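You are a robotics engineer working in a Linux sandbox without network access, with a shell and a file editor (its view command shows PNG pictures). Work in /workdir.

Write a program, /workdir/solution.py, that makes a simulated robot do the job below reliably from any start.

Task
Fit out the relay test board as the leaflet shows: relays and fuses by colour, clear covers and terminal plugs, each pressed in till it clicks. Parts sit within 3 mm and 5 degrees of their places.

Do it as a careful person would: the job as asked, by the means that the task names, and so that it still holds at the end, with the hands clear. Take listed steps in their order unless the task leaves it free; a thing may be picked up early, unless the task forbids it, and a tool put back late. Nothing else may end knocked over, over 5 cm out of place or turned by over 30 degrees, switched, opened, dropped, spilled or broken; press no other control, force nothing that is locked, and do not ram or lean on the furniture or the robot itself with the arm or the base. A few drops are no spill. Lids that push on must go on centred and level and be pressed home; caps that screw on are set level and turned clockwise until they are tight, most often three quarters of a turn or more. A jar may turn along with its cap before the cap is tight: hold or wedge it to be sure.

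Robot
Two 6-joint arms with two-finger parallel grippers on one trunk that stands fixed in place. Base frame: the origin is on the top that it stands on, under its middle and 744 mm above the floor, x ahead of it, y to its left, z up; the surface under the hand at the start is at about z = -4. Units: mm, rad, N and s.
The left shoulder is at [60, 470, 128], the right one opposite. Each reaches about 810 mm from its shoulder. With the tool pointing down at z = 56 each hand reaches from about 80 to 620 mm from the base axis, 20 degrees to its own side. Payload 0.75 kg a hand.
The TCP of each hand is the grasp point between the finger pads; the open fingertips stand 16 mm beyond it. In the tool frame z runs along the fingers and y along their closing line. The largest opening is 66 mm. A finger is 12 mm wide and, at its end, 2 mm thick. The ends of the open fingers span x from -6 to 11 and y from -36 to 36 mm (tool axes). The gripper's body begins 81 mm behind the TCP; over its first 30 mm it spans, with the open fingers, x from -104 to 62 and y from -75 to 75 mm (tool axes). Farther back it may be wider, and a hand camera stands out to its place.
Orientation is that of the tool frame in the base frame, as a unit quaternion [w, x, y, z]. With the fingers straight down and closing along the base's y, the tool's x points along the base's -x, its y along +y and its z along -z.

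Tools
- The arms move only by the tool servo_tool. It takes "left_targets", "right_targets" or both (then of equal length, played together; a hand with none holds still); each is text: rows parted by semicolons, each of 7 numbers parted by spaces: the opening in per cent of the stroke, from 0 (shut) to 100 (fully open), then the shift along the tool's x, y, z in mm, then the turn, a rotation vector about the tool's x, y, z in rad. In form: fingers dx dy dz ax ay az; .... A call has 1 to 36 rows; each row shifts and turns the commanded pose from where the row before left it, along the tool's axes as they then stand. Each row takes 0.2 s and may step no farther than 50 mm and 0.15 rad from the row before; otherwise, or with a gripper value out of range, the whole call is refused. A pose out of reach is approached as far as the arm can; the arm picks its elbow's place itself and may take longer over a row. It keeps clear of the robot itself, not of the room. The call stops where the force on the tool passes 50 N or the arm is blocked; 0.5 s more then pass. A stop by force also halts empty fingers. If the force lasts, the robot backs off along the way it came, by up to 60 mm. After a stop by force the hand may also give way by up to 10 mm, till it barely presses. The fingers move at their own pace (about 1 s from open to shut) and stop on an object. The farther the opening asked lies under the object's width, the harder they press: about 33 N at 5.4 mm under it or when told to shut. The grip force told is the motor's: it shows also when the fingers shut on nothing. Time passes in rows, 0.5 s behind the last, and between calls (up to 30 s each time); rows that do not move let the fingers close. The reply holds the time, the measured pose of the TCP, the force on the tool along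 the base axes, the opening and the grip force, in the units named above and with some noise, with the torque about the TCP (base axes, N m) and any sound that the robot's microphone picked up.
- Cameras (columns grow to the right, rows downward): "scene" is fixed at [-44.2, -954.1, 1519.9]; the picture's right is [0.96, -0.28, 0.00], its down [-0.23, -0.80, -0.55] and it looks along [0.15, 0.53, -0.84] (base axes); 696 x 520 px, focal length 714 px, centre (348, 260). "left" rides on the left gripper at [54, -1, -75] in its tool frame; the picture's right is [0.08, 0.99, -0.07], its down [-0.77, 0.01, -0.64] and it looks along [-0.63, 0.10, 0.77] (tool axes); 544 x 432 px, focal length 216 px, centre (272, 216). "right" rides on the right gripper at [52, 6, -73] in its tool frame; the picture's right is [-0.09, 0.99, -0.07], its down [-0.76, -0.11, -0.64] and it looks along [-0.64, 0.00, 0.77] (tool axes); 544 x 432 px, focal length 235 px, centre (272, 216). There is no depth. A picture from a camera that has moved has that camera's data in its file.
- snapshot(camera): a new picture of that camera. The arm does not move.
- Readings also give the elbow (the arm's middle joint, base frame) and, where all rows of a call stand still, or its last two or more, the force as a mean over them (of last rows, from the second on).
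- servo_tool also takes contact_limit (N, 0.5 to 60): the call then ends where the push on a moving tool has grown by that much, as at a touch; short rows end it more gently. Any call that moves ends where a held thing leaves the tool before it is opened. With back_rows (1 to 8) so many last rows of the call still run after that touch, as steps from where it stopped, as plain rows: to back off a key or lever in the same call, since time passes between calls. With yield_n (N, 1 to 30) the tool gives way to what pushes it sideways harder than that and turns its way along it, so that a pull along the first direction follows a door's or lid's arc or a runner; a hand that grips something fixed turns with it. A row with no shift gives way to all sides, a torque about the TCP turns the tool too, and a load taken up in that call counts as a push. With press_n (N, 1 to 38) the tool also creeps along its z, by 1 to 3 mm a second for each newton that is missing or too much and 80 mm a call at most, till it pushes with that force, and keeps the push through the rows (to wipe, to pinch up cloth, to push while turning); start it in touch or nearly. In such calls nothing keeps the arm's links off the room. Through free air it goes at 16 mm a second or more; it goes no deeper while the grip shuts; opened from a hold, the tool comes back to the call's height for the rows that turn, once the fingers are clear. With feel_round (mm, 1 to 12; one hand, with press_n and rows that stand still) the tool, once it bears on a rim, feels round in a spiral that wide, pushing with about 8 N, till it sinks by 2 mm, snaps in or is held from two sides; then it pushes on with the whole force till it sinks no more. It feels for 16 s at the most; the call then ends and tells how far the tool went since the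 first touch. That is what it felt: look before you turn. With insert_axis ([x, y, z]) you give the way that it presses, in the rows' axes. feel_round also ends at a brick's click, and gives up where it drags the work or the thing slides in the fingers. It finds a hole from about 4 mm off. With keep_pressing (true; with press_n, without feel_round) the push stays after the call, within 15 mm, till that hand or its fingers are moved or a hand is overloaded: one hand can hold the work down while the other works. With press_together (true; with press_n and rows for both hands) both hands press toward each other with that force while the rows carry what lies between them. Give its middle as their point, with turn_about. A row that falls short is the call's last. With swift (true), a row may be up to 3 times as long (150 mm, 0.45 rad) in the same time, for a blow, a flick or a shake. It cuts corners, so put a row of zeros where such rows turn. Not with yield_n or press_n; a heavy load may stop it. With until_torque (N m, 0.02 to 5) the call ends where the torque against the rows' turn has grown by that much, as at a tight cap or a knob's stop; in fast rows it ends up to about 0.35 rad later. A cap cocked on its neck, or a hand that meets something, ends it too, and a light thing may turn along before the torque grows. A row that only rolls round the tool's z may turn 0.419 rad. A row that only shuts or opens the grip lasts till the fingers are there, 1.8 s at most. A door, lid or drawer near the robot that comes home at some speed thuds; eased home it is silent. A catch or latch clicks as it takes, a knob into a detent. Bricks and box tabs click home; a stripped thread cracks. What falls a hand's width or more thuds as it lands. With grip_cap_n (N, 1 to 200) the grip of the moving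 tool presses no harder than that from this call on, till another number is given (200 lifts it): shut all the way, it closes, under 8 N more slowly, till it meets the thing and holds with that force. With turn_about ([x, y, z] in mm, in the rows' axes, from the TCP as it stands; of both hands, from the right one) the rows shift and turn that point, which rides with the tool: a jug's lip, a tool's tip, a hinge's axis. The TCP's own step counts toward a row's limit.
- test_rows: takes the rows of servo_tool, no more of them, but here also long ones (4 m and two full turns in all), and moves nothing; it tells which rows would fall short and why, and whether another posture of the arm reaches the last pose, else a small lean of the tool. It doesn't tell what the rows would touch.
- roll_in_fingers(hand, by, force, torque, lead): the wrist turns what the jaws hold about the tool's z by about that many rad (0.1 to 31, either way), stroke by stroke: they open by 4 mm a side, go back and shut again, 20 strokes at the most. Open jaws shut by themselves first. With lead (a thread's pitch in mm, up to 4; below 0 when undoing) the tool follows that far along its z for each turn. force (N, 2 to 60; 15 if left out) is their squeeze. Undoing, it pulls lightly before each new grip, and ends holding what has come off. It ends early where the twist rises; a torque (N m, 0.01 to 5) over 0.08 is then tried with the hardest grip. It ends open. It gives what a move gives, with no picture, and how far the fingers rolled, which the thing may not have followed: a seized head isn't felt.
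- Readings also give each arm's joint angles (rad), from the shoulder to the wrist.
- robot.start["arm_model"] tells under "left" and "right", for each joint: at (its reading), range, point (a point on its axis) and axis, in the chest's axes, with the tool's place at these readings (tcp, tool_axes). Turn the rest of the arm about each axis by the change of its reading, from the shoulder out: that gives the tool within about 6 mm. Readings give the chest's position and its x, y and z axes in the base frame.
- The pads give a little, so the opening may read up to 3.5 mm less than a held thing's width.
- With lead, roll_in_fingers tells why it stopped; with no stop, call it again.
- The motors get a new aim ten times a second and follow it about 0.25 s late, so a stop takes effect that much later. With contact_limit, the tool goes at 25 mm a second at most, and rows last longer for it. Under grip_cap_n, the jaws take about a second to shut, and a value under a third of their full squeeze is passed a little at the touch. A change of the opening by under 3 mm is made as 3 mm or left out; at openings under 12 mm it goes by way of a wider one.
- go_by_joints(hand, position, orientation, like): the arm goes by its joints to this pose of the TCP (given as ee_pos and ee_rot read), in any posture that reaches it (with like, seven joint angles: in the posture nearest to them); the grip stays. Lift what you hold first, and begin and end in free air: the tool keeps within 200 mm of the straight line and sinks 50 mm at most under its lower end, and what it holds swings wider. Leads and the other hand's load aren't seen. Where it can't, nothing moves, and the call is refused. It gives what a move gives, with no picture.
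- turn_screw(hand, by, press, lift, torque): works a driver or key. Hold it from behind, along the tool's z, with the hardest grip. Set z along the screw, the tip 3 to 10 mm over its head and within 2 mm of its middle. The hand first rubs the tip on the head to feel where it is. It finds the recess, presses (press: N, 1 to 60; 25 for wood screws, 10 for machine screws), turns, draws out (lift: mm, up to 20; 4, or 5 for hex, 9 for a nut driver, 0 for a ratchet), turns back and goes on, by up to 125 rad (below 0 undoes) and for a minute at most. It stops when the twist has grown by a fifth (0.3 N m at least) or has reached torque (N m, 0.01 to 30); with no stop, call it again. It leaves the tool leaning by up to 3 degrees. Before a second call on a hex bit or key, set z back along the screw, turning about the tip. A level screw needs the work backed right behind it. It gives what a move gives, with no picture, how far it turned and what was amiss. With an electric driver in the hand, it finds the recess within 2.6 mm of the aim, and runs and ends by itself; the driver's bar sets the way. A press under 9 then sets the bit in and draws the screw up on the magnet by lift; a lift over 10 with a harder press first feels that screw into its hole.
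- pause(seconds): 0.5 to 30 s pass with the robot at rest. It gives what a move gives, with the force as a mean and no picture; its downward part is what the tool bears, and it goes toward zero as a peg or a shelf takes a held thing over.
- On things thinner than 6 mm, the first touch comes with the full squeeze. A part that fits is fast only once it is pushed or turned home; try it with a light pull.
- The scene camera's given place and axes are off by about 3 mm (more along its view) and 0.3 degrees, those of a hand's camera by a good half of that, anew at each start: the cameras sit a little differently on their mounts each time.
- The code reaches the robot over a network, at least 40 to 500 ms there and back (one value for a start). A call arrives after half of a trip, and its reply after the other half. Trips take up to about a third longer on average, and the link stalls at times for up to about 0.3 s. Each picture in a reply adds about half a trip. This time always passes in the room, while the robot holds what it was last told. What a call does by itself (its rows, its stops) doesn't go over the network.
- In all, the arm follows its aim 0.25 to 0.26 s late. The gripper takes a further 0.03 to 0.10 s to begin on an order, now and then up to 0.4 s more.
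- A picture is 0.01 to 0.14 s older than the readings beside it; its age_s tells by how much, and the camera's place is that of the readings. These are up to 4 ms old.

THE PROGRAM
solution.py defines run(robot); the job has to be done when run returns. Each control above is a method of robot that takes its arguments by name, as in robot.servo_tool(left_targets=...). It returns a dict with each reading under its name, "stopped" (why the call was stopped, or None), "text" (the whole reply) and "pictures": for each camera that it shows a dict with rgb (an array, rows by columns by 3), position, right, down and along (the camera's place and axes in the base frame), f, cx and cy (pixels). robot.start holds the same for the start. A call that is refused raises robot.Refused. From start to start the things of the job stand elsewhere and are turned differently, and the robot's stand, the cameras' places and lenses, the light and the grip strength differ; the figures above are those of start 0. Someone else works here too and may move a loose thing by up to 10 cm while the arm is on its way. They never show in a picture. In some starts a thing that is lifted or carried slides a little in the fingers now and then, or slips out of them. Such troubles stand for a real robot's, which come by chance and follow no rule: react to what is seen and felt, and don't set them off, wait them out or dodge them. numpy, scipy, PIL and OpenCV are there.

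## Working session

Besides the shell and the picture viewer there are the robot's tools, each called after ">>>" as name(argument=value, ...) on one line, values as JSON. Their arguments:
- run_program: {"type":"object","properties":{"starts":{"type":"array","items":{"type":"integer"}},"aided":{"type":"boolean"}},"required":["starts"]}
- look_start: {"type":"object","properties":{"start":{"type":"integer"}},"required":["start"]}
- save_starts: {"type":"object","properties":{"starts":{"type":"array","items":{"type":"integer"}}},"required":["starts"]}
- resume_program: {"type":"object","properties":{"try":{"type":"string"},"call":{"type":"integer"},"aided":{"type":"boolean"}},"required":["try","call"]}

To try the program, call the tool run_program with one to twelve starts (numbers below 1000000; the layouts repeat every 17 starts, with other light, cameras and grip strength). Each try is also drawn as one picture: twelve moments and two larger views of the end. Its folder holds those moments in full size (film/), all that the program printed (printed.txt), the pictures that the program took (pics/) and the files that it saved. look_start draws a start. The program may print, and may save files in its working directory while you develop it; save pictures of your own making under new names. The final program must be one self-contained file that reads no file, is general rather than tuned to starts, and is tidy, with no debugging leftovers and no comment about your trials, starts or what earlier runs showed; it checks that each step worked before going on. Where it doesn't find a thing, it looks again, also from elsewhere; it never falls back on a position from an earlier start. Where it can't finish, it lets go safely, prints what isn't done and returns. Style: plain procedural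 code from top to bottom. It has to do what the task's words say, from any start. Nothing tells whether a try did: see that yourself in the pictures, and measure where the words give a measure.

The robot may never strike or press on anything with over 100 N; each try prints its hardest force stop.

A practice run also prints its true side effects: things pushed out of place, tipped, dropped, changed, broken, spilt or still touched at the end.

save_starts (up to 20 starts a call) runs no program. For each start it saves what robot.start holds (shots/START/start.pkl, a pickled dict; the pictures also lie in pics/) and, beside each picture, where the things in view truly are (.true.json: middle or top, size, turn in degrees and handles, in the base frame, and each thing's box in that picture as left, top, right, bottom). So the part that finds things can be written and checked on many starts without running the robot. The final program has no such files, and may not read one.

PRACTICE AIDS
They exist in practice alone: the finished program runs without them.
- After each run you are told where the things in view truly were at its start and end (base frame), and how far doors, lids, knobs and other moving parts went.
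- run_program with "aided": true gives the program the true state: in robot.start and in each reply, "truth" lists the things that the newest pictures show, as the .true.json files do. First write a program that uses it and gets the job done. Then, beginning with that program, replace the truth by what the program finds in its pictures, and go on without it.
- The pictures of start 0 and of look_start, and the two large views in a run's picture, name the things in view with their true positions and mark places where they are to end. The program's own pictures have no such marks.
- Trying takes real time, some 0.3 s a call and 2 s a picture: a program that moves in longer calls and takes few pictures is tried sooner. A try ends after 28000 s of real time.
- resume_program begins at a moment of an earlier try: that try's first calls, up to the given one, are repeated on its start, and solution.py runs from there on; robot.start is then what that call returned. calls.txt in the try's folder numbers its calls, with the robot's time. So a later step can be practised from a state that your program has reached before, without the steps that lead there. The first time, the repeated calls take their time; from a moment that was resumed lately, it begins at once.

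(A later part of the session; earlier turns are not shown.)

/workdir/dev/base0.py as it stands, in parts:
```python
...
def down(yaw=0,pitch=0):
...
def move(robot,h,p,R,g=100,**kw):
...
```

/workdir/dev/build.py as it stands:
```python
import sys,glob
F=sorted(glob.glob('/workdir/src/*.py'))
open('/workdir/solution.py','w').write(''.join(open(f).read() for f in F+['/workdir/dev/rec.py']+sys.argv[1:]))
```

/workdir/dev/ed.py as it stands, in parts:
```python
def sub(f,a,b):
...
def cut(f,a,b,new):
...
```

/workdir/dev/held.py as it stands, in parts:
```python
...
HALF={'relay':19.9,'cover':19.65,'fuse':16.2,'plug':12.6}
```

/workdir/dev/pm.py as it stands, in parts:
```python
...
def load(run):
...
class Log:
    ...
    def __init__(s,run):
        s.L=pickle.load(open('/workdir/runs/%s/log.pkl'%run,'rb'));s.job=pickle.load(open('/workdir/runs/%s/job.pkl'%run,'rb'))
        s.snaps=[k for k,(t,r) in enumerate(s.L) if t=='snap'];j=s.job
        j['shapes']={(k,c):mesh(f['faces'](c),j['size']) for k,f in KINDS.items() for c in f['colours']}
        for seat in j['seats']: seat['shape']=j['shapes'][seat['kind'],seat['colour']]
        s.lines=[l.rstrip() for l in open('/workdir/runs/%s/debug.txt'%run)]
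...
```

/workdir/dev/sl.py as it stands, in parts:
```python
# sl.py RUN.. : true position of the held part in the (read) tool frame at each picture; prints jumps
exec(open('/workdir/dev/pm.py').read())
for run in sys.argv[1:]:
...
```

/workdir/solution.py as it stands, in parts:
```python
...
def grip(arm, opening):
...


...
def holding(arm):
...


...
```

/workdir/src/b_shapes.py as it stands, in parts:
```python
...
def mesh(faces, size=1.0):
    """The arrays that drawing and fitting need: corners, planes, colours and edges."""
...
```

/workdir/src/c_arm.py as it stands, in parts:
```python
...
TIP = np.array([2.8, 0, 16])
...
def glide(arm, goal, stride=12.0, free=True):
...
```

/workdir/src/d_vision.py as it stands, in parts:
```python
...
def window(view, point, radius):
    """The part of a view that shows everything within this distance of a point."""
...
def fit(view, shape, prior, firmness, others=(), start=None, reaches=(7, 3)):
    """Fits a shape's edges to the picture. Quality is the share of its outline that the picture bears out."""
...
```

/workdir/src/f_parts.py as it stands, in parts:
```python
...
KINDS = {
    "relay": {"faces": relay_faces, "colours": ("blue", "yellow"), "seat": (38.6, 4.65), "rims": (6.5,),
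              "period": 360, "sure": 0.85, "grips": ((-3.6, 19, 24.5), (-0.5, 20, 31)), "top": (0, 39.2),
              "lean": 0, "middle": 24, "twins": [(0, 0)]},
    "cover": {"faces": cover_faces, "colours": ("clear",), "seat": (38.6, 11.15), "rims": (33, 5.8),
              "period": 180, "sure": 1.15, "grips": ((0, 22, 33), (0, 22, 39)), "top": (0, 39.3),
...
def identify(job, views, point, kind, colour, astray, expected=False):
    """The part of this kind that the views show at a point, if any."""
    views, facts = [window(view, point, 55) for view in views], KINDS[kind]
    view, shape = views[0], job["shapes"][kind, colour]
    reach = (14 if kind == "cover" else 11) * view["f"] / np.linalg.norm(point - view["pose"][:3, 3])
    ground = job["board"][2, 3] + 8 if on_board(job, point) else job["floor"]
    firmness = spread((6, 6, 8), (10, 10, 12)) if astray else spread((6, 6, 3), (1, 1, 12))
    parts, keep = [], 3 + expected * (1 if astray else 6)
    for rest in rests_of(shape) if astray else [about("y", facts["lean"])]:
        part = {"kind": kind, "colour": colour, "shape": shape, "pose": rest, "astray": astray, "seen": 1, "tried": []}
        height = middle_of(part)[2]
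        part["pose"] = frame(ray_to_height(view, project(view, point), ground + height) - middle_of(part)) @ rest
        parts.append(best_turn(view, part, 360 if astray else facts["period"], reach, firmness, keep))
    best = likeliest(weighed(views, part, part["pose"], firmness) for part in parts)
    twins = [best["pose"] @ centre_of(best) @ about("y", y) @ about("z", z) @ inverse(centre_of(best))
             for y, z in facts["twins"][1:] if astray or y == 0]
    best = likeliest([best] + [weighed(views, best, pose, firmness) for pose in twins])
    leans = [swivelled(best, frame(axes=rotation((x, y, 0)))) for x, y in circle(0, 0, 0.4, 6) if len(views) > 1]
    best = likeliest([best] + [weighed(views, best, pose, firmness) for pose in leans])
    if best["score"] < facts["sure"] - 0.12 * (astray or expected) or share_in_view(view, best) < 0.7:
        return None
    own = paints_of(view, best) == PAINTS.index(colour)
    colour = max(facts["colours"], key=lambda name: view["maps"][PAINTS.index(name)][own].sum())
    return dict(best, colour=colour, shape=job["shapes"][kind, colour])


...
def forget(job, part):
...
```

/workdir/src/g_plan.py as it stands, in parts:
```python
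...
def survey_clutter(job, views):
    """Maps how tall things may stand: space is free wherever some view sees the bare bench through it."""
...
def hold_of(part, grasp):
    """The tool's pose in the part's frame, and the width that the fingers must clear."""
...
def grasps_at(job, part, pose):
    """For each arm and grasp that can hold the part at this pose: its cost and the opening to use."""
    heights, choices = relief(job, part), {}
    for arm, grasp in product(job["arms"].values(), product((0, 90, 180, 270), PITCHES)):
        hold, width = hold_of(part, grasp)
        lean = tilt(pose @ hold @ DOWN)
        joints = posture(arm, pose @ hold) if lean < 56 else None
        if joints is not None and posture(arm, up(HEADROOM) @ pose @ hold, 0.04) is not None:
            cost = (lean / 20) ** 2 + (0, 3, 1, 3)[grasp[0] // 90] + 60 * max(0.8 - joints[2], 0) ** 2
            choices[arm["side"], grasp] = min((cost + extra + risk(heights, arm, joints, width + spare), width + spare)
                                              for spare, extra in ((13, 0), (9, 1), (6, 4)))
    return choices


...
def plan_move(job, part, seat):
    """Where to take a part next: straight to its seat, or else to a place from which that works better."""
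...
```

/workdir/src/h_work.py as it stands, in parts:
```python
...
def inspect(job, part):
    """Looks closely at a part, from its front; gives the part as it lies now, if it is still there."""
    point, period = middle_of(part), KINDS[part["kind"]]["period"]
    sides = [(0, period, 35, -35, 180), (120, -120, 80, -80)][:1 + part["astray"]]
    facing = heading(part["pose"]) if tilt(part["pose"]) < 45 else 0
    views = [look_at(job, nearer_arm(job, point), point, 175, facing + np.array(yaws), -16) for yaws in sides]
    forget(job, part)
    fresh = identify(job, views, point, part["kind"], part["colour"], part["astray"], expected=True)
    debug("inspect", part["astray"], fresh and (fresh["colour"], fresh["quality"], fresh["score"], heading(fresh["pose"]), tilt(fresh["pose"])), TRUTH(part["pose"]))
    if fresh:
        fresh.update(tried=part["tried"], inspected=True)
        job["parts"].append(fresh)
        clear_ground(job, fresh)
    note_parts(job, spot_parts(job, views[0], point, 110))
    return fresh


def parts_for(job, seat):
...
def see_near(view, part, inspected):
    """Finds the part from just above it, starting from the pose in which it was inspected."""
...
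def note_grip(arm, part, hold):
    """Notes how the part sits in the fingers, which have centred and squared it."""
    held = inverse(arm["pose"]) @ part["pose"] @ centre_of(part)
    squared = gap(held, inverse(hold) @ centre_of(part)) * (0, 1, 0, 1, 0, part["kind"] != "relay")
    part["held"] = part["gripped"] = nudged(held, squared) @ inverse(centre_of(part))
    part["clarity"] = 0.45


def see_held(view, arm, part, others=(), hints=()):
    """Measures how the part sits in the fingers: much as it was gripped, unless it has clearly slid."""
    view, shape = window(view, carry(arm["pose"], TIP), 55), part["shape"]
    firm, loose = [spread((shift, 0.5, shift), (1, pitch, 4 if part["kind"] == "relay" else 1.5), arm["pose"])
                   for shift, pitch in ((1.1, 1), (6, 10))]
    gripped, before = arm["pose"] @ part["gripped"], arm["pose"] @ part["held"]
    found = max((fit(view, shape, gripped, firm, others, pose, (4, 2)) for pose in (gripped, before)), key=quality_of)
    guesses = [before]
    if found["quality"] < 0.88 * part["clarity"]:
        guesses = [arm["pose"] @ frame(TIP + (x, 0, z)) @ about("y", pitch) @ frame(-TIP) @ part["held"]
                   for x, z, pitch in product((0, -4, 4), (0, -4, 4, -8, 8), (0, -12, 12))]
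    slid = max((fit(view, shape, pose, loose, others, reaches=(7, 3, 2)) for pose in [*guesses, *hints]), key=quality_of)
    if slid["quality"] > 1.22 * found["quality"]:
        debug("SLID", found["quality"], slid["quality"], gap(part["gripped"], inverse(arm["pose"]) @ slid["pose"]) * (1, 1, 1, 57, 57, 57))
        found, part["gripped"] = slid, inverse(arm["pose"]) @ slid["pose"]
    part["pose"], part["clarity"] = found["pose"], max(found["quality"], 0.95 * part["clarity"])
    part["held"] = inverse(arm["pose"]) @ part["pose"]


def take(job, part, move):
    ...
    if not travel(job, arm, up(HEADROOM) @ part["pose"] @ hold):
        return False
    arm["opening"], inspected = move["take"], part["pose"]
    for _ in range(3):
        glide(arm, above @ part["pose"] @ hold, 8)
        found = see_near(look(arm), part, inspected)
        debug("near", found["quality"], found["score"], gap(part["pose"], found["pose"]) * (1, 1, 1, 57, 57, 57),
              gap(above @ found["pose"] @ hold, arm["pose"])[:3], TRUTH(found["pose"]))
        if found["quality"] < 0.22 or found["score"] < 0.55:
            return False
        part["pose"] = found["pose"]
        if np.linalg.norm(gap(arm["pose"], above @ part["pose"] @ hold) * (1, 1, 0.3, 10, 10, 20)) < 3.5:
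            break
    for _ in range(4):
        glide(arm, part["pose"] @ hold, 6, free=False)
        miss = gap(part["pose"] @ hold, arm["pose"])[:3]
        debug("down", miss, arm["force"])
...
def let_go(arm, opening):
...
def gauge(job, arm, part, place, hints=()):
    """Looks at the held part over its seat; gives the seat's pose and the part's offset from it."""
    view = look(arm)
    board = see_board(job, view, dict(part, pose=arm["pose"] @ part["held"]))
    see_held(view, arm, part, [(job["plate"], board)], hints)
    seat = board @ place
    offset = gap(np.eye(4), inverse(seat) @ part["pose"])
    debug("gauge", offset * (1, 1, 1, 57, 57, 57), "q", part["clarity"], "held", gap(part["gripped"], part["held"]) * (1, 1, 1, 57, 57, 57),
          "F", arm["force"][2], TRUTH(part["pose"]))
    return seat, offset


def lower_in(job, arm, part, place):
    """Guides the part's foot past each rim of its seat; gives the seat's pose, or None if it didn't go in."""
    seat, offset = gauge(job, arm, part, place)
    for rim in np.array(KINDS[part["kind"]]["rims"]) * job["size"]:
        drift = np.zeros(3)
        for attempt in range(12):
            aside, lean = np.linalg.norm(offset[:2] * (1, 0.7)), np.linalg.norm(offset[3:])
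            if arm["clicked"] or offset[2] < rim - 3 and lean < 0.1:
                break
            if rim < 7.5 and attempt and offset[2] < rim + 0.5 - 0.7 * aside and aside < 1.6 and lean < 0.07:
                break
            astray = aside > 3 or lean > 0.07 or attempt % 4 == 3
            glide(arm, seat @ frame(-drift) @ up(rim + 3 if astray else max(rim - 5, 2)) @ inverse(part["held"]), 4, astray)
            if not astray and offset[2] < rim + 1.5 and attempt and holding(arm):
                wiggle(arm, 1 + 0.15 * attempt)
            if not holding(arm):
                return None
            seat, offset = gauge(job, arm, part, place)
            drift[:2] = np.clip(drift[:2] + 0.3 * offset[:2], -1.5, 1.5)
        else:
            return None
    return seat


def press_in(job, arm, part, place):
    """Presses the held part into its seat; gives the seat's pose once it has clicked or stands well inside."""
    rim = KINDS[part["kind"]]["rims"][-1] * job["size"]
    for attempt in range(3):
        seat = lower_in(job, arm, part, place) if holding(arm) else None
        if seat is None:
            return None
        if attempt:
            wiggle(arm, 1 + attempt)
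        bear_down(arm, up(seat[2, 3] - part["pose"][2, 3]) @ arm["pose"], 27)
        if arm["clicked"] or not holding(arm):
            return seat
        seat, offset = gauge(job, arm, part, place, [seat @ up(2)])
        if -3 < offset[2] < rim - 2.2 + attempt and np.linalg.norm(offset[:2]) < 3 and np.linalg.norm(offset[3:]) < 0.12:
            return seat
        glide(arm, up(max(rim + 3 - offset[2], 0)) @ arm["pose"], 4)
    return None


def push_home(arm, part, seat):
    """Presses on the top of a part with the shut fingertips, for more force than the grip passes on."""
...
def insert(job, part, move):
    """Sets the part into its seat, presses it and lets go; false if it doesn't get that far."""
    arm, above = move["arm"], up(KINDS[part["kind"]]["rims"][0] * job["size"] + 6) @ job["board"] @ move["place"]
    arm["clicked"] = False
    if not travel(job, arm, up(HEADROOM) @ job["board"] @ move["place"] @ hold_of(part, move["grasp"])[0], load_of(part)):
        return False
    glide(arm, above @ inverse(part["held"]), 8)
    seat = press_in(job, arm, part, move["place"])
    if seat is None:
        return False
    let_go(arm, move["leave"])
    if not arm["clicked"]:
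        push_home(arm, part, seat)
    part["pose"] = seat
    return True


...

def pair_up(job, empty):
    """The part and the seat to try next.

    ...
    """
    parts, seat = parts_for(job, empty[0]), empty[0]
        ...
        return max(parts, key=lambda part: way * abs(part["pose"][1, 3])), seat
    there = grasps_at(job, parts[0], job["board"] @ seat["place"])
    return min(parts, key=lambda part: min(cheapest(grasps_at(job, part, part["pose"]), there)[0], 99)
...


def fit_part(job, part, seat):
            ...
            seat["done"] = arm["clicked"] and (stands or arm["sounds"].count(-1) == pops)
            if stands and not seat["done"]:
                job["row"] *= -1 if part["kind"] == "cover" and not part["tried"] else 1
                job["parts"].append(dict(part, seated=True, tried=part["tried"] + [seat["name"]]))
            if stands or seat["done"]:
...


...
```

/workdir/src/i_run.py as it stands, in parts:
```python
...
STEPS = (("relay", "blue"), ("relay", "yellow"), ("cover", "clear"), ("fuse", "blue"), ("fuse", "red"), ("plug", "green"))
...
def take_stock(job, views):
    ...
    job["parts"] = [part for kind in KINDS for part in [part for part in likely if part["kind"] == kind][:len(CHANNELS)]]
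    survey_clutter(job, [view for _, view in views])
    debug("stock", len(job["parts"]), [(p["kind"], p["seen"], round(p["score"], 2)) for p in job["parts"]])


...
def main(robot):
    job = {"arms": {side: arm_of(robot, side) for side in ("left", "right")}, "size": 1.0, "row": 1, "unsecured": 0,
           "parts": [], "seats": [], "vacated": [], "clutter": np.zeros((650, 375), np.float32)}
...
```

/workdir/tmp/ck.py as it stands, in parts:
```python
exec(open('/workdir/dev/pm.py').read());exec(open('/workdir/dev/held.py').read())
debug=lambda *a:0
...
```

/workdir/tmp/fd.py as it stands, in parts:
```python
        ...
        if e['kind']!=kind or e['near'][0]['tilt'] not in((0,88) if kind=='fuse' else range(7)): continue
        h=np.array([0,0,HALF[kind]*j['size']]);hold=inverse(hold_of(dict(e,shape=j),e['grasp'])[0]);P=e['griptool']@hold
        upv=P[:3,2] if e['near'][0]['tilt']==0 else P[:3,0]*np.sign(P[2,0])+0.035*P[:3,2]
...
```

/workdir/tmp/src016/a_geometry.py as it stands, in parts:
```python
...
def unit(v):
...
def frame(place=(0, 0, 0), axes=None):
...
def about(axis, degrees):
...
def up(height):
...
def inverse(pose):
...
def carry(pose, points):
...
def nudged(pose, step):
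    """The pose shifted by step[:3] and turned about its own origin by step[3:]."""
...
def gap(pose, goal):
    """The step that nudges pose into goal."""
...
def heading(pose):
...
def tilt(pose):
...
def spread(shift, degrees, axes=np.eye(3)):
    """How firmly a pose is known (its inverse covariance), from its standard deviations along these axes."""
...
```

```bash
cd /workdir && cat > tmp/ch.py <<'E'
exec(open('/workdir/dev/pm.py').read());exec(open('/workdir/dev/held.py').read())
import glob
debug=lambda *a:0
old=see_held
P0=dict(old=0,side=2.5,vert=7,pitch=8,lam=0.04,gain=1.22,shift=1.1);PAR=dict(P0)
def new(view, arm, part, others=(), hints=()):
    view, shape = window(view, carry(arm["pose"], TIP), 55), part["shape"]
    roll = 4 if part["kind"] == "relay" else 1.5
    plumb = arm["pose"] @ about("y", np.degrees(np.arcsin(-arm["pose"][2, 0])))
    firm, loose = spread((PAR['shift'], 0.5, PAR['shift']), (1, 1, roll), arm["pose"]), spread((PAR['side'], 0.5, PAR['vert']), (1.5, PAR['pitch'], roll), plumb)
    gripped, before = arm["pose"] @ part["gripped"], arm["pose"] @ part["held"]
    found = max((fit(view, shape, gripped, firm, others, pose, (4, 2)) for pose in (gripped, before)), key=quality_of)
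    guesses = [before]
    if found["quality"] < 0.88 * part["clarity"]:
        guesses = [up(z) @ arm["pose"] @ frame(TIP + (x, 0, 0)) @ about("y", pitch) @ frame(-TIP) @ part["held"]
                   for x, z, pitch in product((0, -4, 4), (0, -4, 4, -8, 8, -12), (0, -10, 10))]
    slid = [fit(view, shape, gripped, loose, others, pose, (7, 3, 2)) for pose in [*guesses, *hints]]
    for s in slid: d=gap(gripped,s['pose']);s['score']=s['quality']*np.exp(-PAR['lam']*d@loose@d)
    slid=max(slid,key=score_of)
    if slid["score"] > PAR['gain'] * found["quality"]:
        found, part["gripped"] = slid, inverse(arm["pose"]) @ slid["pose"]
    part["pose"], part["clarity"] = found["pose"], max(found["quality"], 0.95 * part["clarity"])
    part["held"] = inverse(arm["pose"]) @ part["pose"]
variants=eval(sys.argv[1]);slip=int(sys.argv[2]);R={i:[] for i in range(len(variants))}
for f in sorted(glob.glob('tmp/ep_01[78]*')):
    j,E=pickle.load(open(f,'rb'))
    for n,e in enumerate(E):
        kind=e['kind'];t0=e['near'][0]['tilt']
        if t0>5 and t0!=88 or (e['grasp']==(0,0) and n%2): continue
        shape=mesh(KINDS[kind]['faces'](e['colour']),j['size']);part=dict(kind=kind,shape=shape,astray=t0>5,colour=e['colour']);hold=hold_of(part,e['grasp'])[0]
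        h=np.array([0,0,HALF[kind]*j['size']]);P=e['griptool']@inverse(hold);rng=np.random.default_rng(n)
        A=(about('z',heading(P))@about('y',KINDS[kind]['lean']))[:3,:3] if t0<6 else P[:3,:3]
        part['pose']=insp=nudged(frame(carry(P,h)-A@h,A),rng.normal(size=6)*(1.5,1.5,1.5,.012,.012,.03))
        for d in e['near']: d['view']['maps']=d['view']['maps'].astype(np.float32);part['pose']=see_near(d['view'],part,insp)['pose']
        note_grip({'pose':e['griptool']},part,hold)
        S=inverse(e['griptool'])@up(rng.uniform(-6,12))@e['griptool']@frame(TIP+(rng.uniform(-2,2),0,0))@about('y',rng.uniform(-10,10))@frame(-TIP)
        for i,v in enumerate(variants):
            PAR.update(P0);PAR.update(v);p=dict(part);see=old if PAR['old'] else new;see(e['held']['view'],{'pose':e['held']['tool']},p)
            if slip: p['held']=S@p['held'];p['gripped']=S@p['gripped']
            for m,d in enumerate(e['gauge'][:2 if slip else 4]):
                g0=p['gripped'];see(d['view'],{'pose':d['tool']},p,[(j['plate'],d['board'])]);err=carry(p['pose'],h)-d['centre']
                R[i].append((kind,f[10:-4],d['k'],e['grasp'],np.linalg.norm(err[:2]),err[2],tilt(inverse(d['board'])@p['pose'])-d['tilt'],p['gripped'] is not g0,m))
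    del E
for i,v in enumerate(variants):
    print(v)
    for kind in KINDS:
        D=np.array([r[4:8] for r in R[i] if r[0]==kind]);print('  ',kind,len(D),'rms',np.sqrt((D[:,:3]**2).mean(0)),'zmean %.1f'%D[:,1].mean(),'max',np.abs(D[:,:3]).max(0),'slid',D[:,3].sum())
    print('   bad',' '.join('%s%s:%d%s %.1f/%.1f/%.0f%s'%(r[0][0],r[1][6:],r[2],str(r[3]).replace(' ',''),*r[4:7],'S'*r[7]) for r in R[i] if r[4]>2.8 or abs(r[5])>3.5 or abs(r[6])>5)[:700])
pickle.dump(R,open('tmp/R%d.pkl'%slip,'wb'))
E
time (python tmp/ch.py "[dict(old=1),{}]" 0 > tmp/o0.txt & python tmp/ch.py "[dict(old=1),{}]" 1 > tmp/o1.txt; wait); cat tmp/o0.txt tmp/o1.txt
```

```text
Still running in the background as job /tmp/bash_jobs.1000/1cf318847e17 (pid 7290).
```

```bash
cd /workdir && cat tmp/o0.txt tmp/o1.txt; cat > tmp/q.py <<'E'
import pickle,numpy as np
R=pickle.load(open('tmp/R0.pkl','rb'))[1]
for kind in ('relay','cover','fuse','plug'):
  for thin in (0,1):
    s=''
    for lo,hi in((-99,-20),(-20,20),(20,99)):
        D=np.array([r[4:6] for r in R if r[0]==kind and r[3][0]//90%2==thin and lo<r[3][1]<hi])
        s+=' | n%d lat %.1f z %.1f+-%.1f'%(len(D),np.sqrt((D[:,0]**2).mean()),D[:,1].mean(),D[:,1].std()) if len(D) else ' | -'
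    print(kind,thin,s)
E
python tmp/q.py
```

```text
{'old': 1}
   relay 92 rms [0.71 0.69 0.66] zmean -0.2 max [2.31 2.16 1.73] slid 2.0
   cover 113 rms [0.67 0.62 0.7 ] zmean -0.2 max [1.59 1.42 1.72] slid 0.0
   fuse 106 rms [1.74 1.31 2.6 ] zmean 0.3 max [ 7.49  5.55 12.2 ] slid 7.0
   plug 59 rms [0.68 0.88 1.02] zmean 0.1 max [1.52 3.   2.87] slid 1.0
   bad f19:345(270,-32) 3.9/-1.3/-0 f19:347(270,-32) 3.5/-1.0/1 f19:350(270,-32) 3.8/-1.3/-1 f19:354(270,-32) 4.6/-1.5/-0 f20:421(0,-45) 3.6/1.3/-3 f23:305(0,32) 2.6/3.3/6S f23:308(0,32) 2.5/2.9/6 f32:318(270,22) 2.4/5.5/12S f32:320(270,22) 4.1/4.4/-11 f32:322(270,22) 4.0/4.2/-11 f32:395(0,-45) 0.4/-1.1/7S f32:397(0,-45) 0.7/-0.9/-5 f32:465(270,-32) 7.5/-2.9/4S f32:467(270,-32) 7.2/-3.3/-4 f32:469(270,-32) 6.5/-3.1/-3
{}
   relay 92 rms [0.7  0.69 0.66] zmean -0.2 max [2.28 2.16 1.73] slid 2.0
   cover 113 rms [0.67 0.62 0.7 ] zmean -0.2 max [1.59 1.42 1.72] slid 0.0
   fuse 106 rms [1.31 1.28 1.78] zmean 0.2 max [ 4.58  4.71 10.72] slid 1.0
   plug 59 rms [0.68 0.91 0.98] zmean 0.1 max [1.52 3.   2.87] slid 1.0
   bad f19:345(270,-32) 3.9/-1.3/-0 f19:347(270,-32) 3.5/-1.0/1 f19:350(270,-32) 3.8/-1.3/-1 f19:354(270,-32) 4.6/-1.5/-0 f20:421(0,-45) 3.6/1.3/-3 f20:424(0,-45) 2.9/1.4/-2 f32:316(270,22) 1.7/-4.0/-1 f32:318(270,22) 2.1/-4.7/1 f32:320(270,22) 2.8/-4.7/4 f32:322(270,22) 2.9/-4.7/4 f32:399(0,-45) 3.4/0.9/11 f32:474(270,-32) 1.8/2.8/-6
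{'old': 1}
   relay 76 rms [0.74 0.8  0.84] zmean -0.2 max [2.3  2.7  3.71] slid 20.0
   cover 72 rms [0.82 0.62 1.32] zmean -0.1 max [2.44 1.92 8.28] slid 35.0
   fuse 74 rms [1.54 1.12 3.04] zmean 0.3 max [ 5.54  3.77 10.78] slid 34.0
   plug 38 rms [0.78 0.76 1.07] zmean -0.1 max [2.02 1.65 1.91] slid 18.0
   bad c19:230(0,0) 2.3/1.9/8 f19:289(0,22) 1.7/2.2/9 f19:291(0,22) 1.3/1.4/8 f19:345(270,-32) 5.4/-0.7/1S f19:347(270,-32) 5.5/-1.5/1 f20:417(0,-45) 1.1/-0.5/11S f20:419(0,-45) 0.6/-0.1/9 f23:276(0,0) 1.9/0.4/6 f23:302(0,32) 3.0/2.8/7S f3:290(0,0) 2.8/-0.3/6 f32:316(270,22) 2.4/3.8/4 f32:318(270,22) 1.2/3.4/6 f32:393(0,-45) 2.8/-0.9/5S f32:465(270,-32) 4.8/-1.3/0S f32:467(270,-32) 5.0/-1.8/-1 f7:318(0,0) 2.0/0.7/7
{}
   relay 76 rms [0.74 0.8  0.94] zmean -0.2 max [2.28 2.71 3.73] slid 19.0
   cover 72 rms [1.16 0.85 4.95] zmean -0.1 max [ 3.85  2.55 13.94] slid 32.0
   fuse 74 rms [1.87 1.29 4.24] zmean 0.4 max [7.42 4.11 8.83] slid 27.0
   plug 38 rms [0.76 0.76 1.06] zmean -0.1 max [1.9  1.63 1.89] slid 18.0
   bad f11:326(0,0) 2.6/0.9/6 f11:328(0,0) 1.6/0.7/7 f9:300(0,0) 3.0/1.5/8 c17:237(0,0) 2.0/-2.1/9S c17:239(0,0) 1.4/-0.8/11 f17:298(0,0) 2.1/0.9/5 f18:298(0,0) 2.3/1.1/7 c19:230(0,0) 2.3/1.9/8 c19:232(0,0) 3.3/2.5/8 f19:289(0,22) 1.7/2.2/9 f19:291(0,22) 1.3/1.4/8 f19:345(270,-32) 1.9/0.1/5S f19:347(270,-32) 2.0/-0.6/5 f19:444(0,45) 5.7/-1.9/3S f19:446(0,45) 6.4/-1.9/3 c21:273(0,0) 0.5/1.5/10S c21:275(0,0) 0.5/0.6/11 f21:326(0,0) 2.9/1.8/8 f21:328(0,0) 1.8/0.8/8 c23:196(180,0) 1.8/-1.5/7S c23:198(180,0) 1.7/-1.7/9 f23:276(0,0) 1.9/0.4/6 f23:300(0,32) 2.3/3.2/7S f23:302(0,32) 1.6/3.0/6 f27:488(0,-12) 1.8/1.0/9 c3:232(0,0) 0.5/0.7/12S c3:234(0,0) 0.3/1.1/13 f3:290(0,0) 2.8/-0.3/6 c31:241(0,12) 3.9/2.
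relay 0  | n12 lat 0.7 z -0.1+-0.4 | n70 lat 0.7 z -0.2+-0.7 | n2 lat 0.6 z -1.2+-0.0
relay 1  | n2 lat 0.2 z -0.1+-0.3 | n2 lat 0.7 z -0.4+-0.0 | n4 lat 0.5 z -0.7+-0.3
cover 0  | n15 lat 0.6 z -0.3+-0.3 | n54 lat 0.6 z -0.0+-0.6 | n3 lat 0.5 z -0.2+-0.3
cover 1  | n4 lat 1.2 z -0.4+-0.3 | n20 lat 0.6 z -0.7+-0.4 | n17 lat 0.8 z -0.4+-0.6
fuse 0  | n18 lat 1.8 z 0.2+-0.7 | n54 lat 0.5 z 0.1+-0.5 | n22 lat 0.5 z 1.1+-0.9
fuse 1  | n8 lat 3.2 z 0.4+-1.7 | - | n4 lat 2.4 z -4.5+-0.3
plug 0  | n6 lat 1.2 z -0.8+-0.4 | n36 lat 0.6 z -0.1+-0.5 | n3 lat 0.4 z 0.7+-0.3
plug 1  | - | n14 lat 0.7 z 1.0+-1.1 | -
```

```bash
cd /workdir && cp -r src tmp/src018 && cat > tmp/e.py <<'E'
exec(open('/workdir/dev/ed.py').read())
H='h_work.py'
sub(H,'''def see_held(view, arm, part, others=(), hints=()):''','''def credence(arm, before, after):
    """How believable a slide from one pose to another is: things mostly slide straight up or down in the fingers."""
    tip = carry(arm["pose"], TIP)
    step = np.r_[carry(after @ inverse(before), tip) - tip, gap(before, after)[3:]]
    return np.exp(-0.04 * step @ spread((3, 3, 8), 10) @ step)


def see_held(view, arm, part, others=(), hints=()):''')
sub(H,'''    slid = max((fit(view, shape, pose, loose, others, reaches=(7, 3, 2)) for pose in [*guesses, *hints]), key=quality_of)
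    if slid["quality"] > 1.22 * found["quality"]:''','''    fits = [fit(view, shape, pose, loose, others, reaches=(7, 3, 2)) for pose in [*guesses, *hints]]
    slid = max((dict(one, score=one["quality"] * credence(arm, gripped, one["pose"])) for one in fits), key=score_of)
    if slid["score"] > 1.2 * found["quality"]:''')
sub(H,'''    part["clarity"] = 0.45
''','''    part["clarity"], part["bias"] = 0.45, np.zeros(3)
''')
sub(H,'found["quality"] < 0.22 or found["score"] < 0.55','found["quality"] < 0.17 or found["score"] < 0.5')
sub(H,'''    seat = board @ place
    offset''','''    seat = frame(part["bias"]) @ board @ place
    offset''')
sub(H,'''def lower_in(job, arm, part, place):''','''def note_touch(arm, part, height):
    """A part that is stuck on a rim, yet seems this much above it, shows how far the camera misjudges its distance."""
    sight = unit(gap(arm["pose"] @ arm["eye"], part["pose"])[:3])
    if abs(height) < 3.5:
        part["bias"] = sight * np.clip((part["bias"][2] + 0.8 * height) / sight[2], -4, 4)
        debug("BIAS", part["bias"])


def lower_in(job, arm, part, place):''')
cut(H,'''    for rim in np.array(KINDS[part["kind"]]["rims"]) * job["size"]:''','''            glide(arm, seat @ frame(-drift)''','''    rims = np.array(KINDS[part["kind"]]["rims"]) * job["size"]
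    for rim in rims:
        drift, astray, patience = np.zeros(3), True, 1 if rim < 7.5 else 6
        for attempt in range(12):
            aside, lean = np.linalg.norm(offset[:2] * (1, 0.7)), np.linalg.norm(offset[3:])
            if arm["clicked"] or offset[2] < rim - (3 if attempt < 2 else 2.2) and lean < 0.1:
                break
            if rim == rims[-1] and attempt >= patience and offset[2] < rim + 0.5 - 0.7 * aside and aside < 1.6 and lean < 0.07:
                break
            if attempt % 4 == 3 and not astray:
                note_touch(arm, part, offset[2] - rim)
            astray = aside > 3 or lean > 0.07 or attempt % 4 == 3
''')
sub(H,'''        if -3 < offset[2] < rim - 2.2 + attempt and np.linalg.norm(offset[:2]) < 3 and np.linalg.norm(offset[3:]) < 0.12:
            return seat
''','''        centred = np.linalg.norm(offset[:2]) < max(3, 0.6 * (rim - offset[2]))
        if -3 < offset[2] < rim - 2.2 + attempt and centred and np.linalg.norm(offset[3:]) < 0.12:
            return seat
        note_touch(arm, part, offset[2] - rim)
''')
sub(H,'''    let_go(arm, move["leave"])
    if not arm["clicked"]:
        push_home(arm, part, seat)
    part["pose"] = seat
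''','''    part["pose"] = frame(-part["bias"]) @ seat
    let_go(arm, move["leave"])
    if not arm["clicked"]:
        push_home(arm, part, part["pose"])
''')
cut(H,'''def pair_up(job, empty):''','''    there = grasps_at(job, parts[0]''','''def misfit(job, part, seat):
    """How unlikely a part is to click in a seat. Covers go in the order of their row, from one end or the other."""
    wanted = seat["channel"] if job["row"] > 0 else 5 - seat["channel"]
    return 10 * part["tried"].count(seat["name"]) + (abs(part["rank"] - wanted) if part["rank"] else 0.5)


def pair_up(job, empty):
    """The part and the seat to try next. A part that didn't click in one seat is tried in the others."""
    parts, seat = parts_for(job, empty[0]), empty[0]
    for part in parts:
        if part.get("seated") or 0 < len(part["tried"]) < 4:
            return part, min(empty[::-1], key=lambda seat: misfit(job, part, seat))
    if seat["kind"] == "cover":
        return min(parts, key=lambda part: misfit(job, part, seat)), seat
''')
sub(H,'''            if stands and not seat["done"]:
                job["row"] *= -1 if part["kind"] == "cover" and not part["tried"] else 1
''','''            order = (part["rank"] == seat["channel"]) - (part["rank"] == 5 - seat["channel"])
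            job["row"] += order * (2 if seat["done"] else -1)
            if stands and not seat["done"]:
''')
sub(H,'fresh.update(tried=part["tried"], inspected=True)','fresh.update(tried=part["tried"], rank=part["rank"], inspected=True)')
sub('f_parts.py','"seen": 1, "tried": []}','"seen": 1, "rank": 0, "tried": []}')
sub('i_run.py','''    survey_clutter(job''','''    covers = [part for part in job["parts"] if part["kind"] == "cover"]
    for rank, part in enumerate(sorted(covers, key=lambda part: -abs(part["pose"][1, 3])), 1):
        part["rank"] = rank
    survey_clutter(job''')
sub('i_run.py','"row": 1,','"row": 0.5,')
sub('g_plan.py','''            choices[arm["side"], grasp]''','''            cost += 20 * (width < 12) + 12 * min((pose @ hold)[2, 0], 0) ** 2
            choices[arm["side"], grasp]''')
sub('g_plan.py','''its cost and the opening to use."""''','''its cost and the opening to use.

    Leaning and stretching cost, and so do grasps in which the camera sees the part edge-on or from low down.
    """''')
E
cat dev/ed.py; python tmp/e.py && sed -n '/^def lower_in/,/^def push_home/p;/^def misfit/,/^def fit_part/p' src/h_work.py
```

```text
def sub(f,a,b):
    s=open('/workdir/src/'+f).read();assert a in s,(f,a);open('/workdir/src/'+f,'w').write(s.replace(a,b))
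def cut(f,a,b,new):
    s=open('/workdir/src/'+f).read();i=s.index(a);j=s.index(b,i) if b else len(s);open('/workdir/src/'+f,'w').write(s[:i]+new+s[j:])
def lower_in(job, arm, part, place):
    """Guides the part's foot past each rim of its seat; gives the seat's pose, or None if it didn't go in."""
    seat, offset = gauge(job, arm, part, place)
    rims = np.array(KINDS[part["kind"]]["rims"]) * job["size"]
    for rim in rims:
        drift, astray, patience = np.zeros(3), True, 1 if rim < 7.5 else 6
        for attempt in range(12):
            aside, lean = np.linalg.norm(offset[:2] * (1, 0.7)), np.linalg.norm(offset[3:])
            if arm["clicked"] or offset[2] < rim - (3 if attempt < 2 else 2.2) and lean < 0.1:
                break
            if rim == rims[-1] and attempt >= patience and offset[2] < rim + 0.5 - 0.7 * aside and aside < 1.6 and lean < 0.07:
                break
            if attempt % 4 == 3 and not astray:
                note_touch(arm, part, offset[2] - rim)
            astray = aside > 3 or lean > 0.07 or attempt % 4 == 3
            glide(arm, seat @ frame(-drift) @ up(rim + 3 if astray else max(rim - 5, 2)) @ inverse(part["held"]), 4, astray)
            if not astray and offset[2] < rim + 1.5 and attempt and holding(arm):
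                wiggle(arm, 1 + 0.15 * attempt)
            if not holding(arm):
                return None
            seat, offset = gauge(job, arm, part, place)
            drift[:2] = np.clip(drift[:2] + 0.3 * offset[:2], -1.5, 1.5)
        else:
            return None
    return seat


def press_in(job, arm, part, place):
    """Presses the held part into its seat; gives the seat's pose once it has clicked or stands well inside."""
    rim = KINDS[part["kind"]]["rims"][-1] * job["size"]
    for attempt in range(3):
        seat = lower_in(job, arm, part, place) if holding(arm) else None
        if seat is None:
            return None
        if attempt:
            wiggle(arm, 1 + attempt)
        bear_down(arm, up(seat[2, 3] - part["pose"][2, 3]) @ arm["pose"], 27)
        if arm["clicked"] or not holding(arm):
            return seat
        seat, offset = gauge(job, arm, part, place, [seat @ up(2)])
        centred = np.linalg.norm(offset[:2]) < max(3, 0.6 * (rim - offset[2]))
        if -3 < offset[2] < rim - 2.2 + attempt and centred and np.linalg.norm(offset[3:]) < 0.12:
            return seat
        note_touch(arm, part, offset[2] - rim)
        glide(arm, up(max(rim + 3 - offset[2], 0)) @ arm["pose"], 4)
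    return None


def push_home(arm, part, seat):
def misfit(job, part, seat):
    """How unlikely a part is to click in a seat. Covers go in the order of their row, from one end or the other."""
    wanted = seat["channel"] if job["row"] > 0 else 5 - seat["channel"]
    return 10 * part["tried"].count(seat["name"]) + (abs(part["rank"] - wanted) if part["rank"] else 0.5)


def pair_up(job, empty):
    """The part and the seat to try next. A part that didn't click in one seat is tried in the others."""
    parts, seat = parts_for(job, empty[0]), empty[0]
    for part in parts:
        if part.get("seated") or 0 < len(part["tried"]) < 4:
            return part, min(empty[::-1], key=lambda seat: misfit(job, part, seat))
    if seat["kind"] == "cover":
        return min(parts, key=lambda part: misfit(job, part, seat)), seat
    there = grasps_at(job, parts[0], job["board"] @ seat["place"])
    return min(parts, key=lambda part: min(cheapest(grasps_at(job, part, part["pose"]), there)[0], 99)
               + 200 * (part["colour"] != seat["colour"]) + 50 * len(part["tried"])
               - 100 * on_board(job, middle_of(part))), seat


def fit_part(job, part, seat):
```

```bash
cd /workdir && cat > tmp/e.py <<'E'
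exec(open('/workdir/dev/ed.py').read())
H='h_work.py'
cut(H,'def note_touch(','def lower_in','''def note_touch(arm, part, seat, height):
    """A part that is stuck on a rim, yet seems this much above it, shows how far the camera misjudges its distance.

    Gives the seat's pose as it appears with that bias.
    """
    sight, before = unit(gap(arm["pose"] @ arm["eye"], part["pose"])[:3]), part["bias"]
    if abs(height) < 3.5:
        part["bias"] = sight * np.clip((before[2] + 0.8 * height) / sight[2], -4, 4)
        debug("BIAS", part["bias"])
    return frame(part["bias"] - before) @ seat


''')
sub(H,'''                note_touch(arm, part, offset[2] - rim)''','''                seat = note_touch(arm, part, seat, offset[2] - rim)''')
sub(H,'''        note_touch(arm, part, offset[2] - rim)''','''        note_touch(arm, part, seat, offset[2] - rim)''')
E
python tmp/e.py; cat > tmp/q.py <<'E'
exec(open('/workdir/dev/pm.py').read())
debug=lambda *a:0
usable=lambda *a:True
for run in sys.argv[1:]:
    j=pickle.load(open('/workdir/runs/%s/job.pkl'%run,'rb'));out=[]
    for p in j['parts']: p['rank']=0
    for s in j['seats']: s['done']=s['kind'] in('relay','cover')
    j['parts']=[p for p in j['parts'] if p['kind'] in('fuse','plug')]
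    for step in STEPS[3:]:
        side=sum(p['pose'][1,3] for p in j['parts'] if p['kind']==step[0])
        S=sorted([s for s in j['seats'] if (s['kind'],s['colour'])==step],key=lambda s:s['place'][1,3]*side)
        while S:
            p,s=pair_up(j,S);here=grasps_at(j,p,p['pose']);m=plan_move(j,p,s);key=(m['arm']['side'],m['grasp'])
            c=here[key][0]+(grasps_at(j,p,j['board']@m['place'])[key][0] if m['rest'] is None else 100)
            if c>3: out.append('%s%d %s%s %.0f'%(s['kind'][0],s['channel'],key[0][0],str(key[1]).replace(' ',''),c))
            S.pop(0);s['done']=True;forget(j,p)
    print(run[9:],'; '.join(out),flush=True)
E
python tmp/q.py 018_start{18,19,20,21,23,24} 017_start9 016_start{5,8} > tmp/o0.txt & python tmp/q.py 018_start{27,31,32,17} 017_start11 016_start{12,13,16}; wait; cat tmp/o0.txt
```

```text
27 
31 
32 f3 l(0,0) 100; f4 l(0,0) 100; p4 l(270,-22) 12; p3 l(270,-12) 8
17 
11 
18 f1 r(0,45) 11; p1 r(270,12) 7Traceback (most recent call last):
  File "/workdir/tmp/q.py", line 13, in <module>
    p,s=pair_up(j,S);here=grasps_at(j,p,p['pose']);m=plan_move(j,p,s);key=(m['arm']['side'],m['grasp'])
        ~~~~~~~^^^^^
  File "<string>", line 1567, in pair_up
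IndexError: list index out of range
Traceback (most recent call last):
  File "/workdir/tmp/q.py", line 15, in <module>
    if c>3: out.append('%s%d %s%s %.0f'%(s['kind'][0],s['channel'],key[0][0],str(key[1]).replace(' ',''),c))
                                                      ~^^^^^^^^^^^
KeyError: 'channel'
```

```bash
cd /workdir && grep -H "stock" runs/018_start*/debug.txt | awk '$3!=16' | cut -c1-420; sed -i "s/    for p in j\['parts'\]: p\['rank'\]=0/&\n    for s in j['seats']: s['channel']=int(s['name'][-1])/; s/while S:/while S and parts_for(j,S[0]):/" tmp/q.py; python tmp/q.py 018_start{19,20,21,23,24} > tmp/o0.txt & python tmp/q.py 017_start9 016_start{5,8,12,13,16}; wait; cat tmp/o0.txt
```

```text
runs/018_start19/debug.txt:27 stock 14 [('relay', 4, 1.33), ('relay', 3, 1.27), ('relay', 4, 1.21), ('relay', 2, 1.23), ('cover', 6, 1.74), ('cover', 5, 1.75), ('cover', 4, 1.77), ('cover', 3, 1.78), ('fuse', 4, 0.95), ('fuse', 3, 0.86), ('fuse', 2, 0.88), ('fuse', 1, 0.73), ('plug', 1, 0.99), ('plug', 1, 0.97)]
runs/018_start19/debug.txt:52 stock 14 [('relay', 3, 1.33), ('relay', 3, 1.28), ('relay', 3, 1.2), ('relay', 2, 1.24), ('cover', 6, 1.73), ('cover', 5, 1.76), ('cover', 4, 1.77), ('cover', 3, 1.78), ('fuse', 4, 0.94), ('fuse', 3, 0.91), ('fuse', 3, 0.86), ('fuse', 1, 0.75), ('plug', 1, 1.01), ('plug', 1, 1.0)]
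runs/018_start7/debug.txt:27 stock 15 [('relay', 3, 1.31), ('relay', 3, 1.24), ('relay', 2, 1.13), ('relay', 2, 1.12), ('cover', 2, 1.72), ('cover', 2, 1.72), ('cover', 3, 1.46), ('cover', 2, 1.38), ('fuse', 2, 1.21), ('fuse', 2, 1.06), ('fuse', 2, 1.02), ('plug', 4, 1.16), ('plug', 3, 1.12), ('plug', 2, 1.14), ('plug', 3, 1.04)]
runs/018_start7/debug.txt:52 stock 15 [('relay', 3, 1.23), ('relay', 3, 1.18), ('relay', 2, 1.13), ('relay', 2, 1.11), ('cover', 2, 1.72), ('cover', 2, 1.6), ('cover', 3, 1.48), ('cover', 2, 1.35), ('fuse', 2, 1.21), ('fuse', 2, 1.08), ('fuse', 2, 1.02), ('plug', 4, 1.15), ('plug', 3, 1.13), ('plug', 2, 1.15), ('plug', 3, 1.05)]
9 
5 
8 
12 f1 r(0,32) 15; p1 r(180,22) 5
13 
16 
19 f1 r(0,45) 40; f2 r(0,45) 10; p1 l(90,32) 11; p2 r(180,32) 7
20 f1 l(0,45) 10; f2 r(0,45) 13; p1 l(180,22) 4; p2 r(90,-12) 8
21 
23 f1 r(0,32) 7; p1 r(180,22) 5
24 f4 l(0,45) 12; p4 l(90,12) 7
```

```bash
cd /workdir && cat > dev/drop.py <<'E'

# fault injection: lets two random parts go while lifted or carried
_send,_take=send,take;DROP={'n':0,'left':None}
def take(job,part,move):
    if 'at' not in DROP:
        DROP['rng']=np.random.default_rng(int(abs(job['board'][0,3]*1000)));DROP['at']=[DROP['rng'].integers(1,9),DROP['rng'].integers(10,18)]
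    DROP['n']+=1;DROP['left']=int(DROP['rng'].random()<0.65) if DROP['n'] in DROP['at'] else None
    return _take(job,part,move)
def send(arm,aims,free=False):
    if DROP['left'] is not None and holding(arm) and len(aims)>3:
        DROP['left']-=1
        if DROP['left']<0:
            DROP['left']=None;k=DROP['rng'].integers(3,len(aims)+1)
            _send(arm,aims[:k]);debug('DROP',arm['pose'][:3,3]);grip(arm,arm['width']+9);grip(arm,0)
            return False
    return _send(arm,aims,free)
E
python dev/build.py dev/drop.py
cat > dev/names.py <<'E'
# undefined / unused names in solution.py
import ast,builtins,symtable,sys
src=open(sys.argv[1] if len(sys.argv)>1 else '/workdir/solution.py').read();top=symtable.symtable(src,'s','exec')
G={s.get_name() for s in top.get_symbols() if s.is_assigned() or s.is_imported()};used={s.get_name() for s in top.get_symbols() if s.is_referenced()}
def walk(t):
    free=set()
    for c in t.get_children(): free|=walk(c)
    for s in t.get_symbols():
        n=s.get_name()
        if s.is_global() and s.is_referenced():
            used.add(n)
            if n not in G and not hasattr(builtins,n): print('undefined',n,'in',t.get_name())
        if t is not top and s.is_local() and not s.is_referenced() and n not in free and n not in('_','.0'): print('unused',n,'in',t.get_name())
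    return free|{s.get_name() for s in t.get_symbols() if s.is_free()}
walk(top);print('unused globals',G-used)
E
python dev/names.py
```

```text
unused outline in prism
unused paint in loft
unused middle in loft
unused width in knuckle_faces
unused outline in knuckle_faces
unused pose in clears_body
unused arm in swing
unused start in swing
unused goal in swing
unused offsets in fit
unused merits in fit
unused widths in fit
unused blades in mount_camera
unused knuckles in mount_camera
unused plan in spot_board
unused sight in spot_board
unused best in spot_board
unused pitch in spot_board
unused middle in rests_of
unused part in neighbours_of
unused part in forget
unused bare in survey_clutter
unused without in relief
unused corners in relief
unused spacing in outline_of
unused tool in risk
unused seat in plan_move
unused facing in inspect
unused seat in parts_for
unused loose in see_held
unused covered in secure
unused likely in take_stock
unused shown in study_board
unused robot in main
unused bare in main
unused __init__ in Rec
unused __getattr__ in Rec
unused globals {'run'}
```

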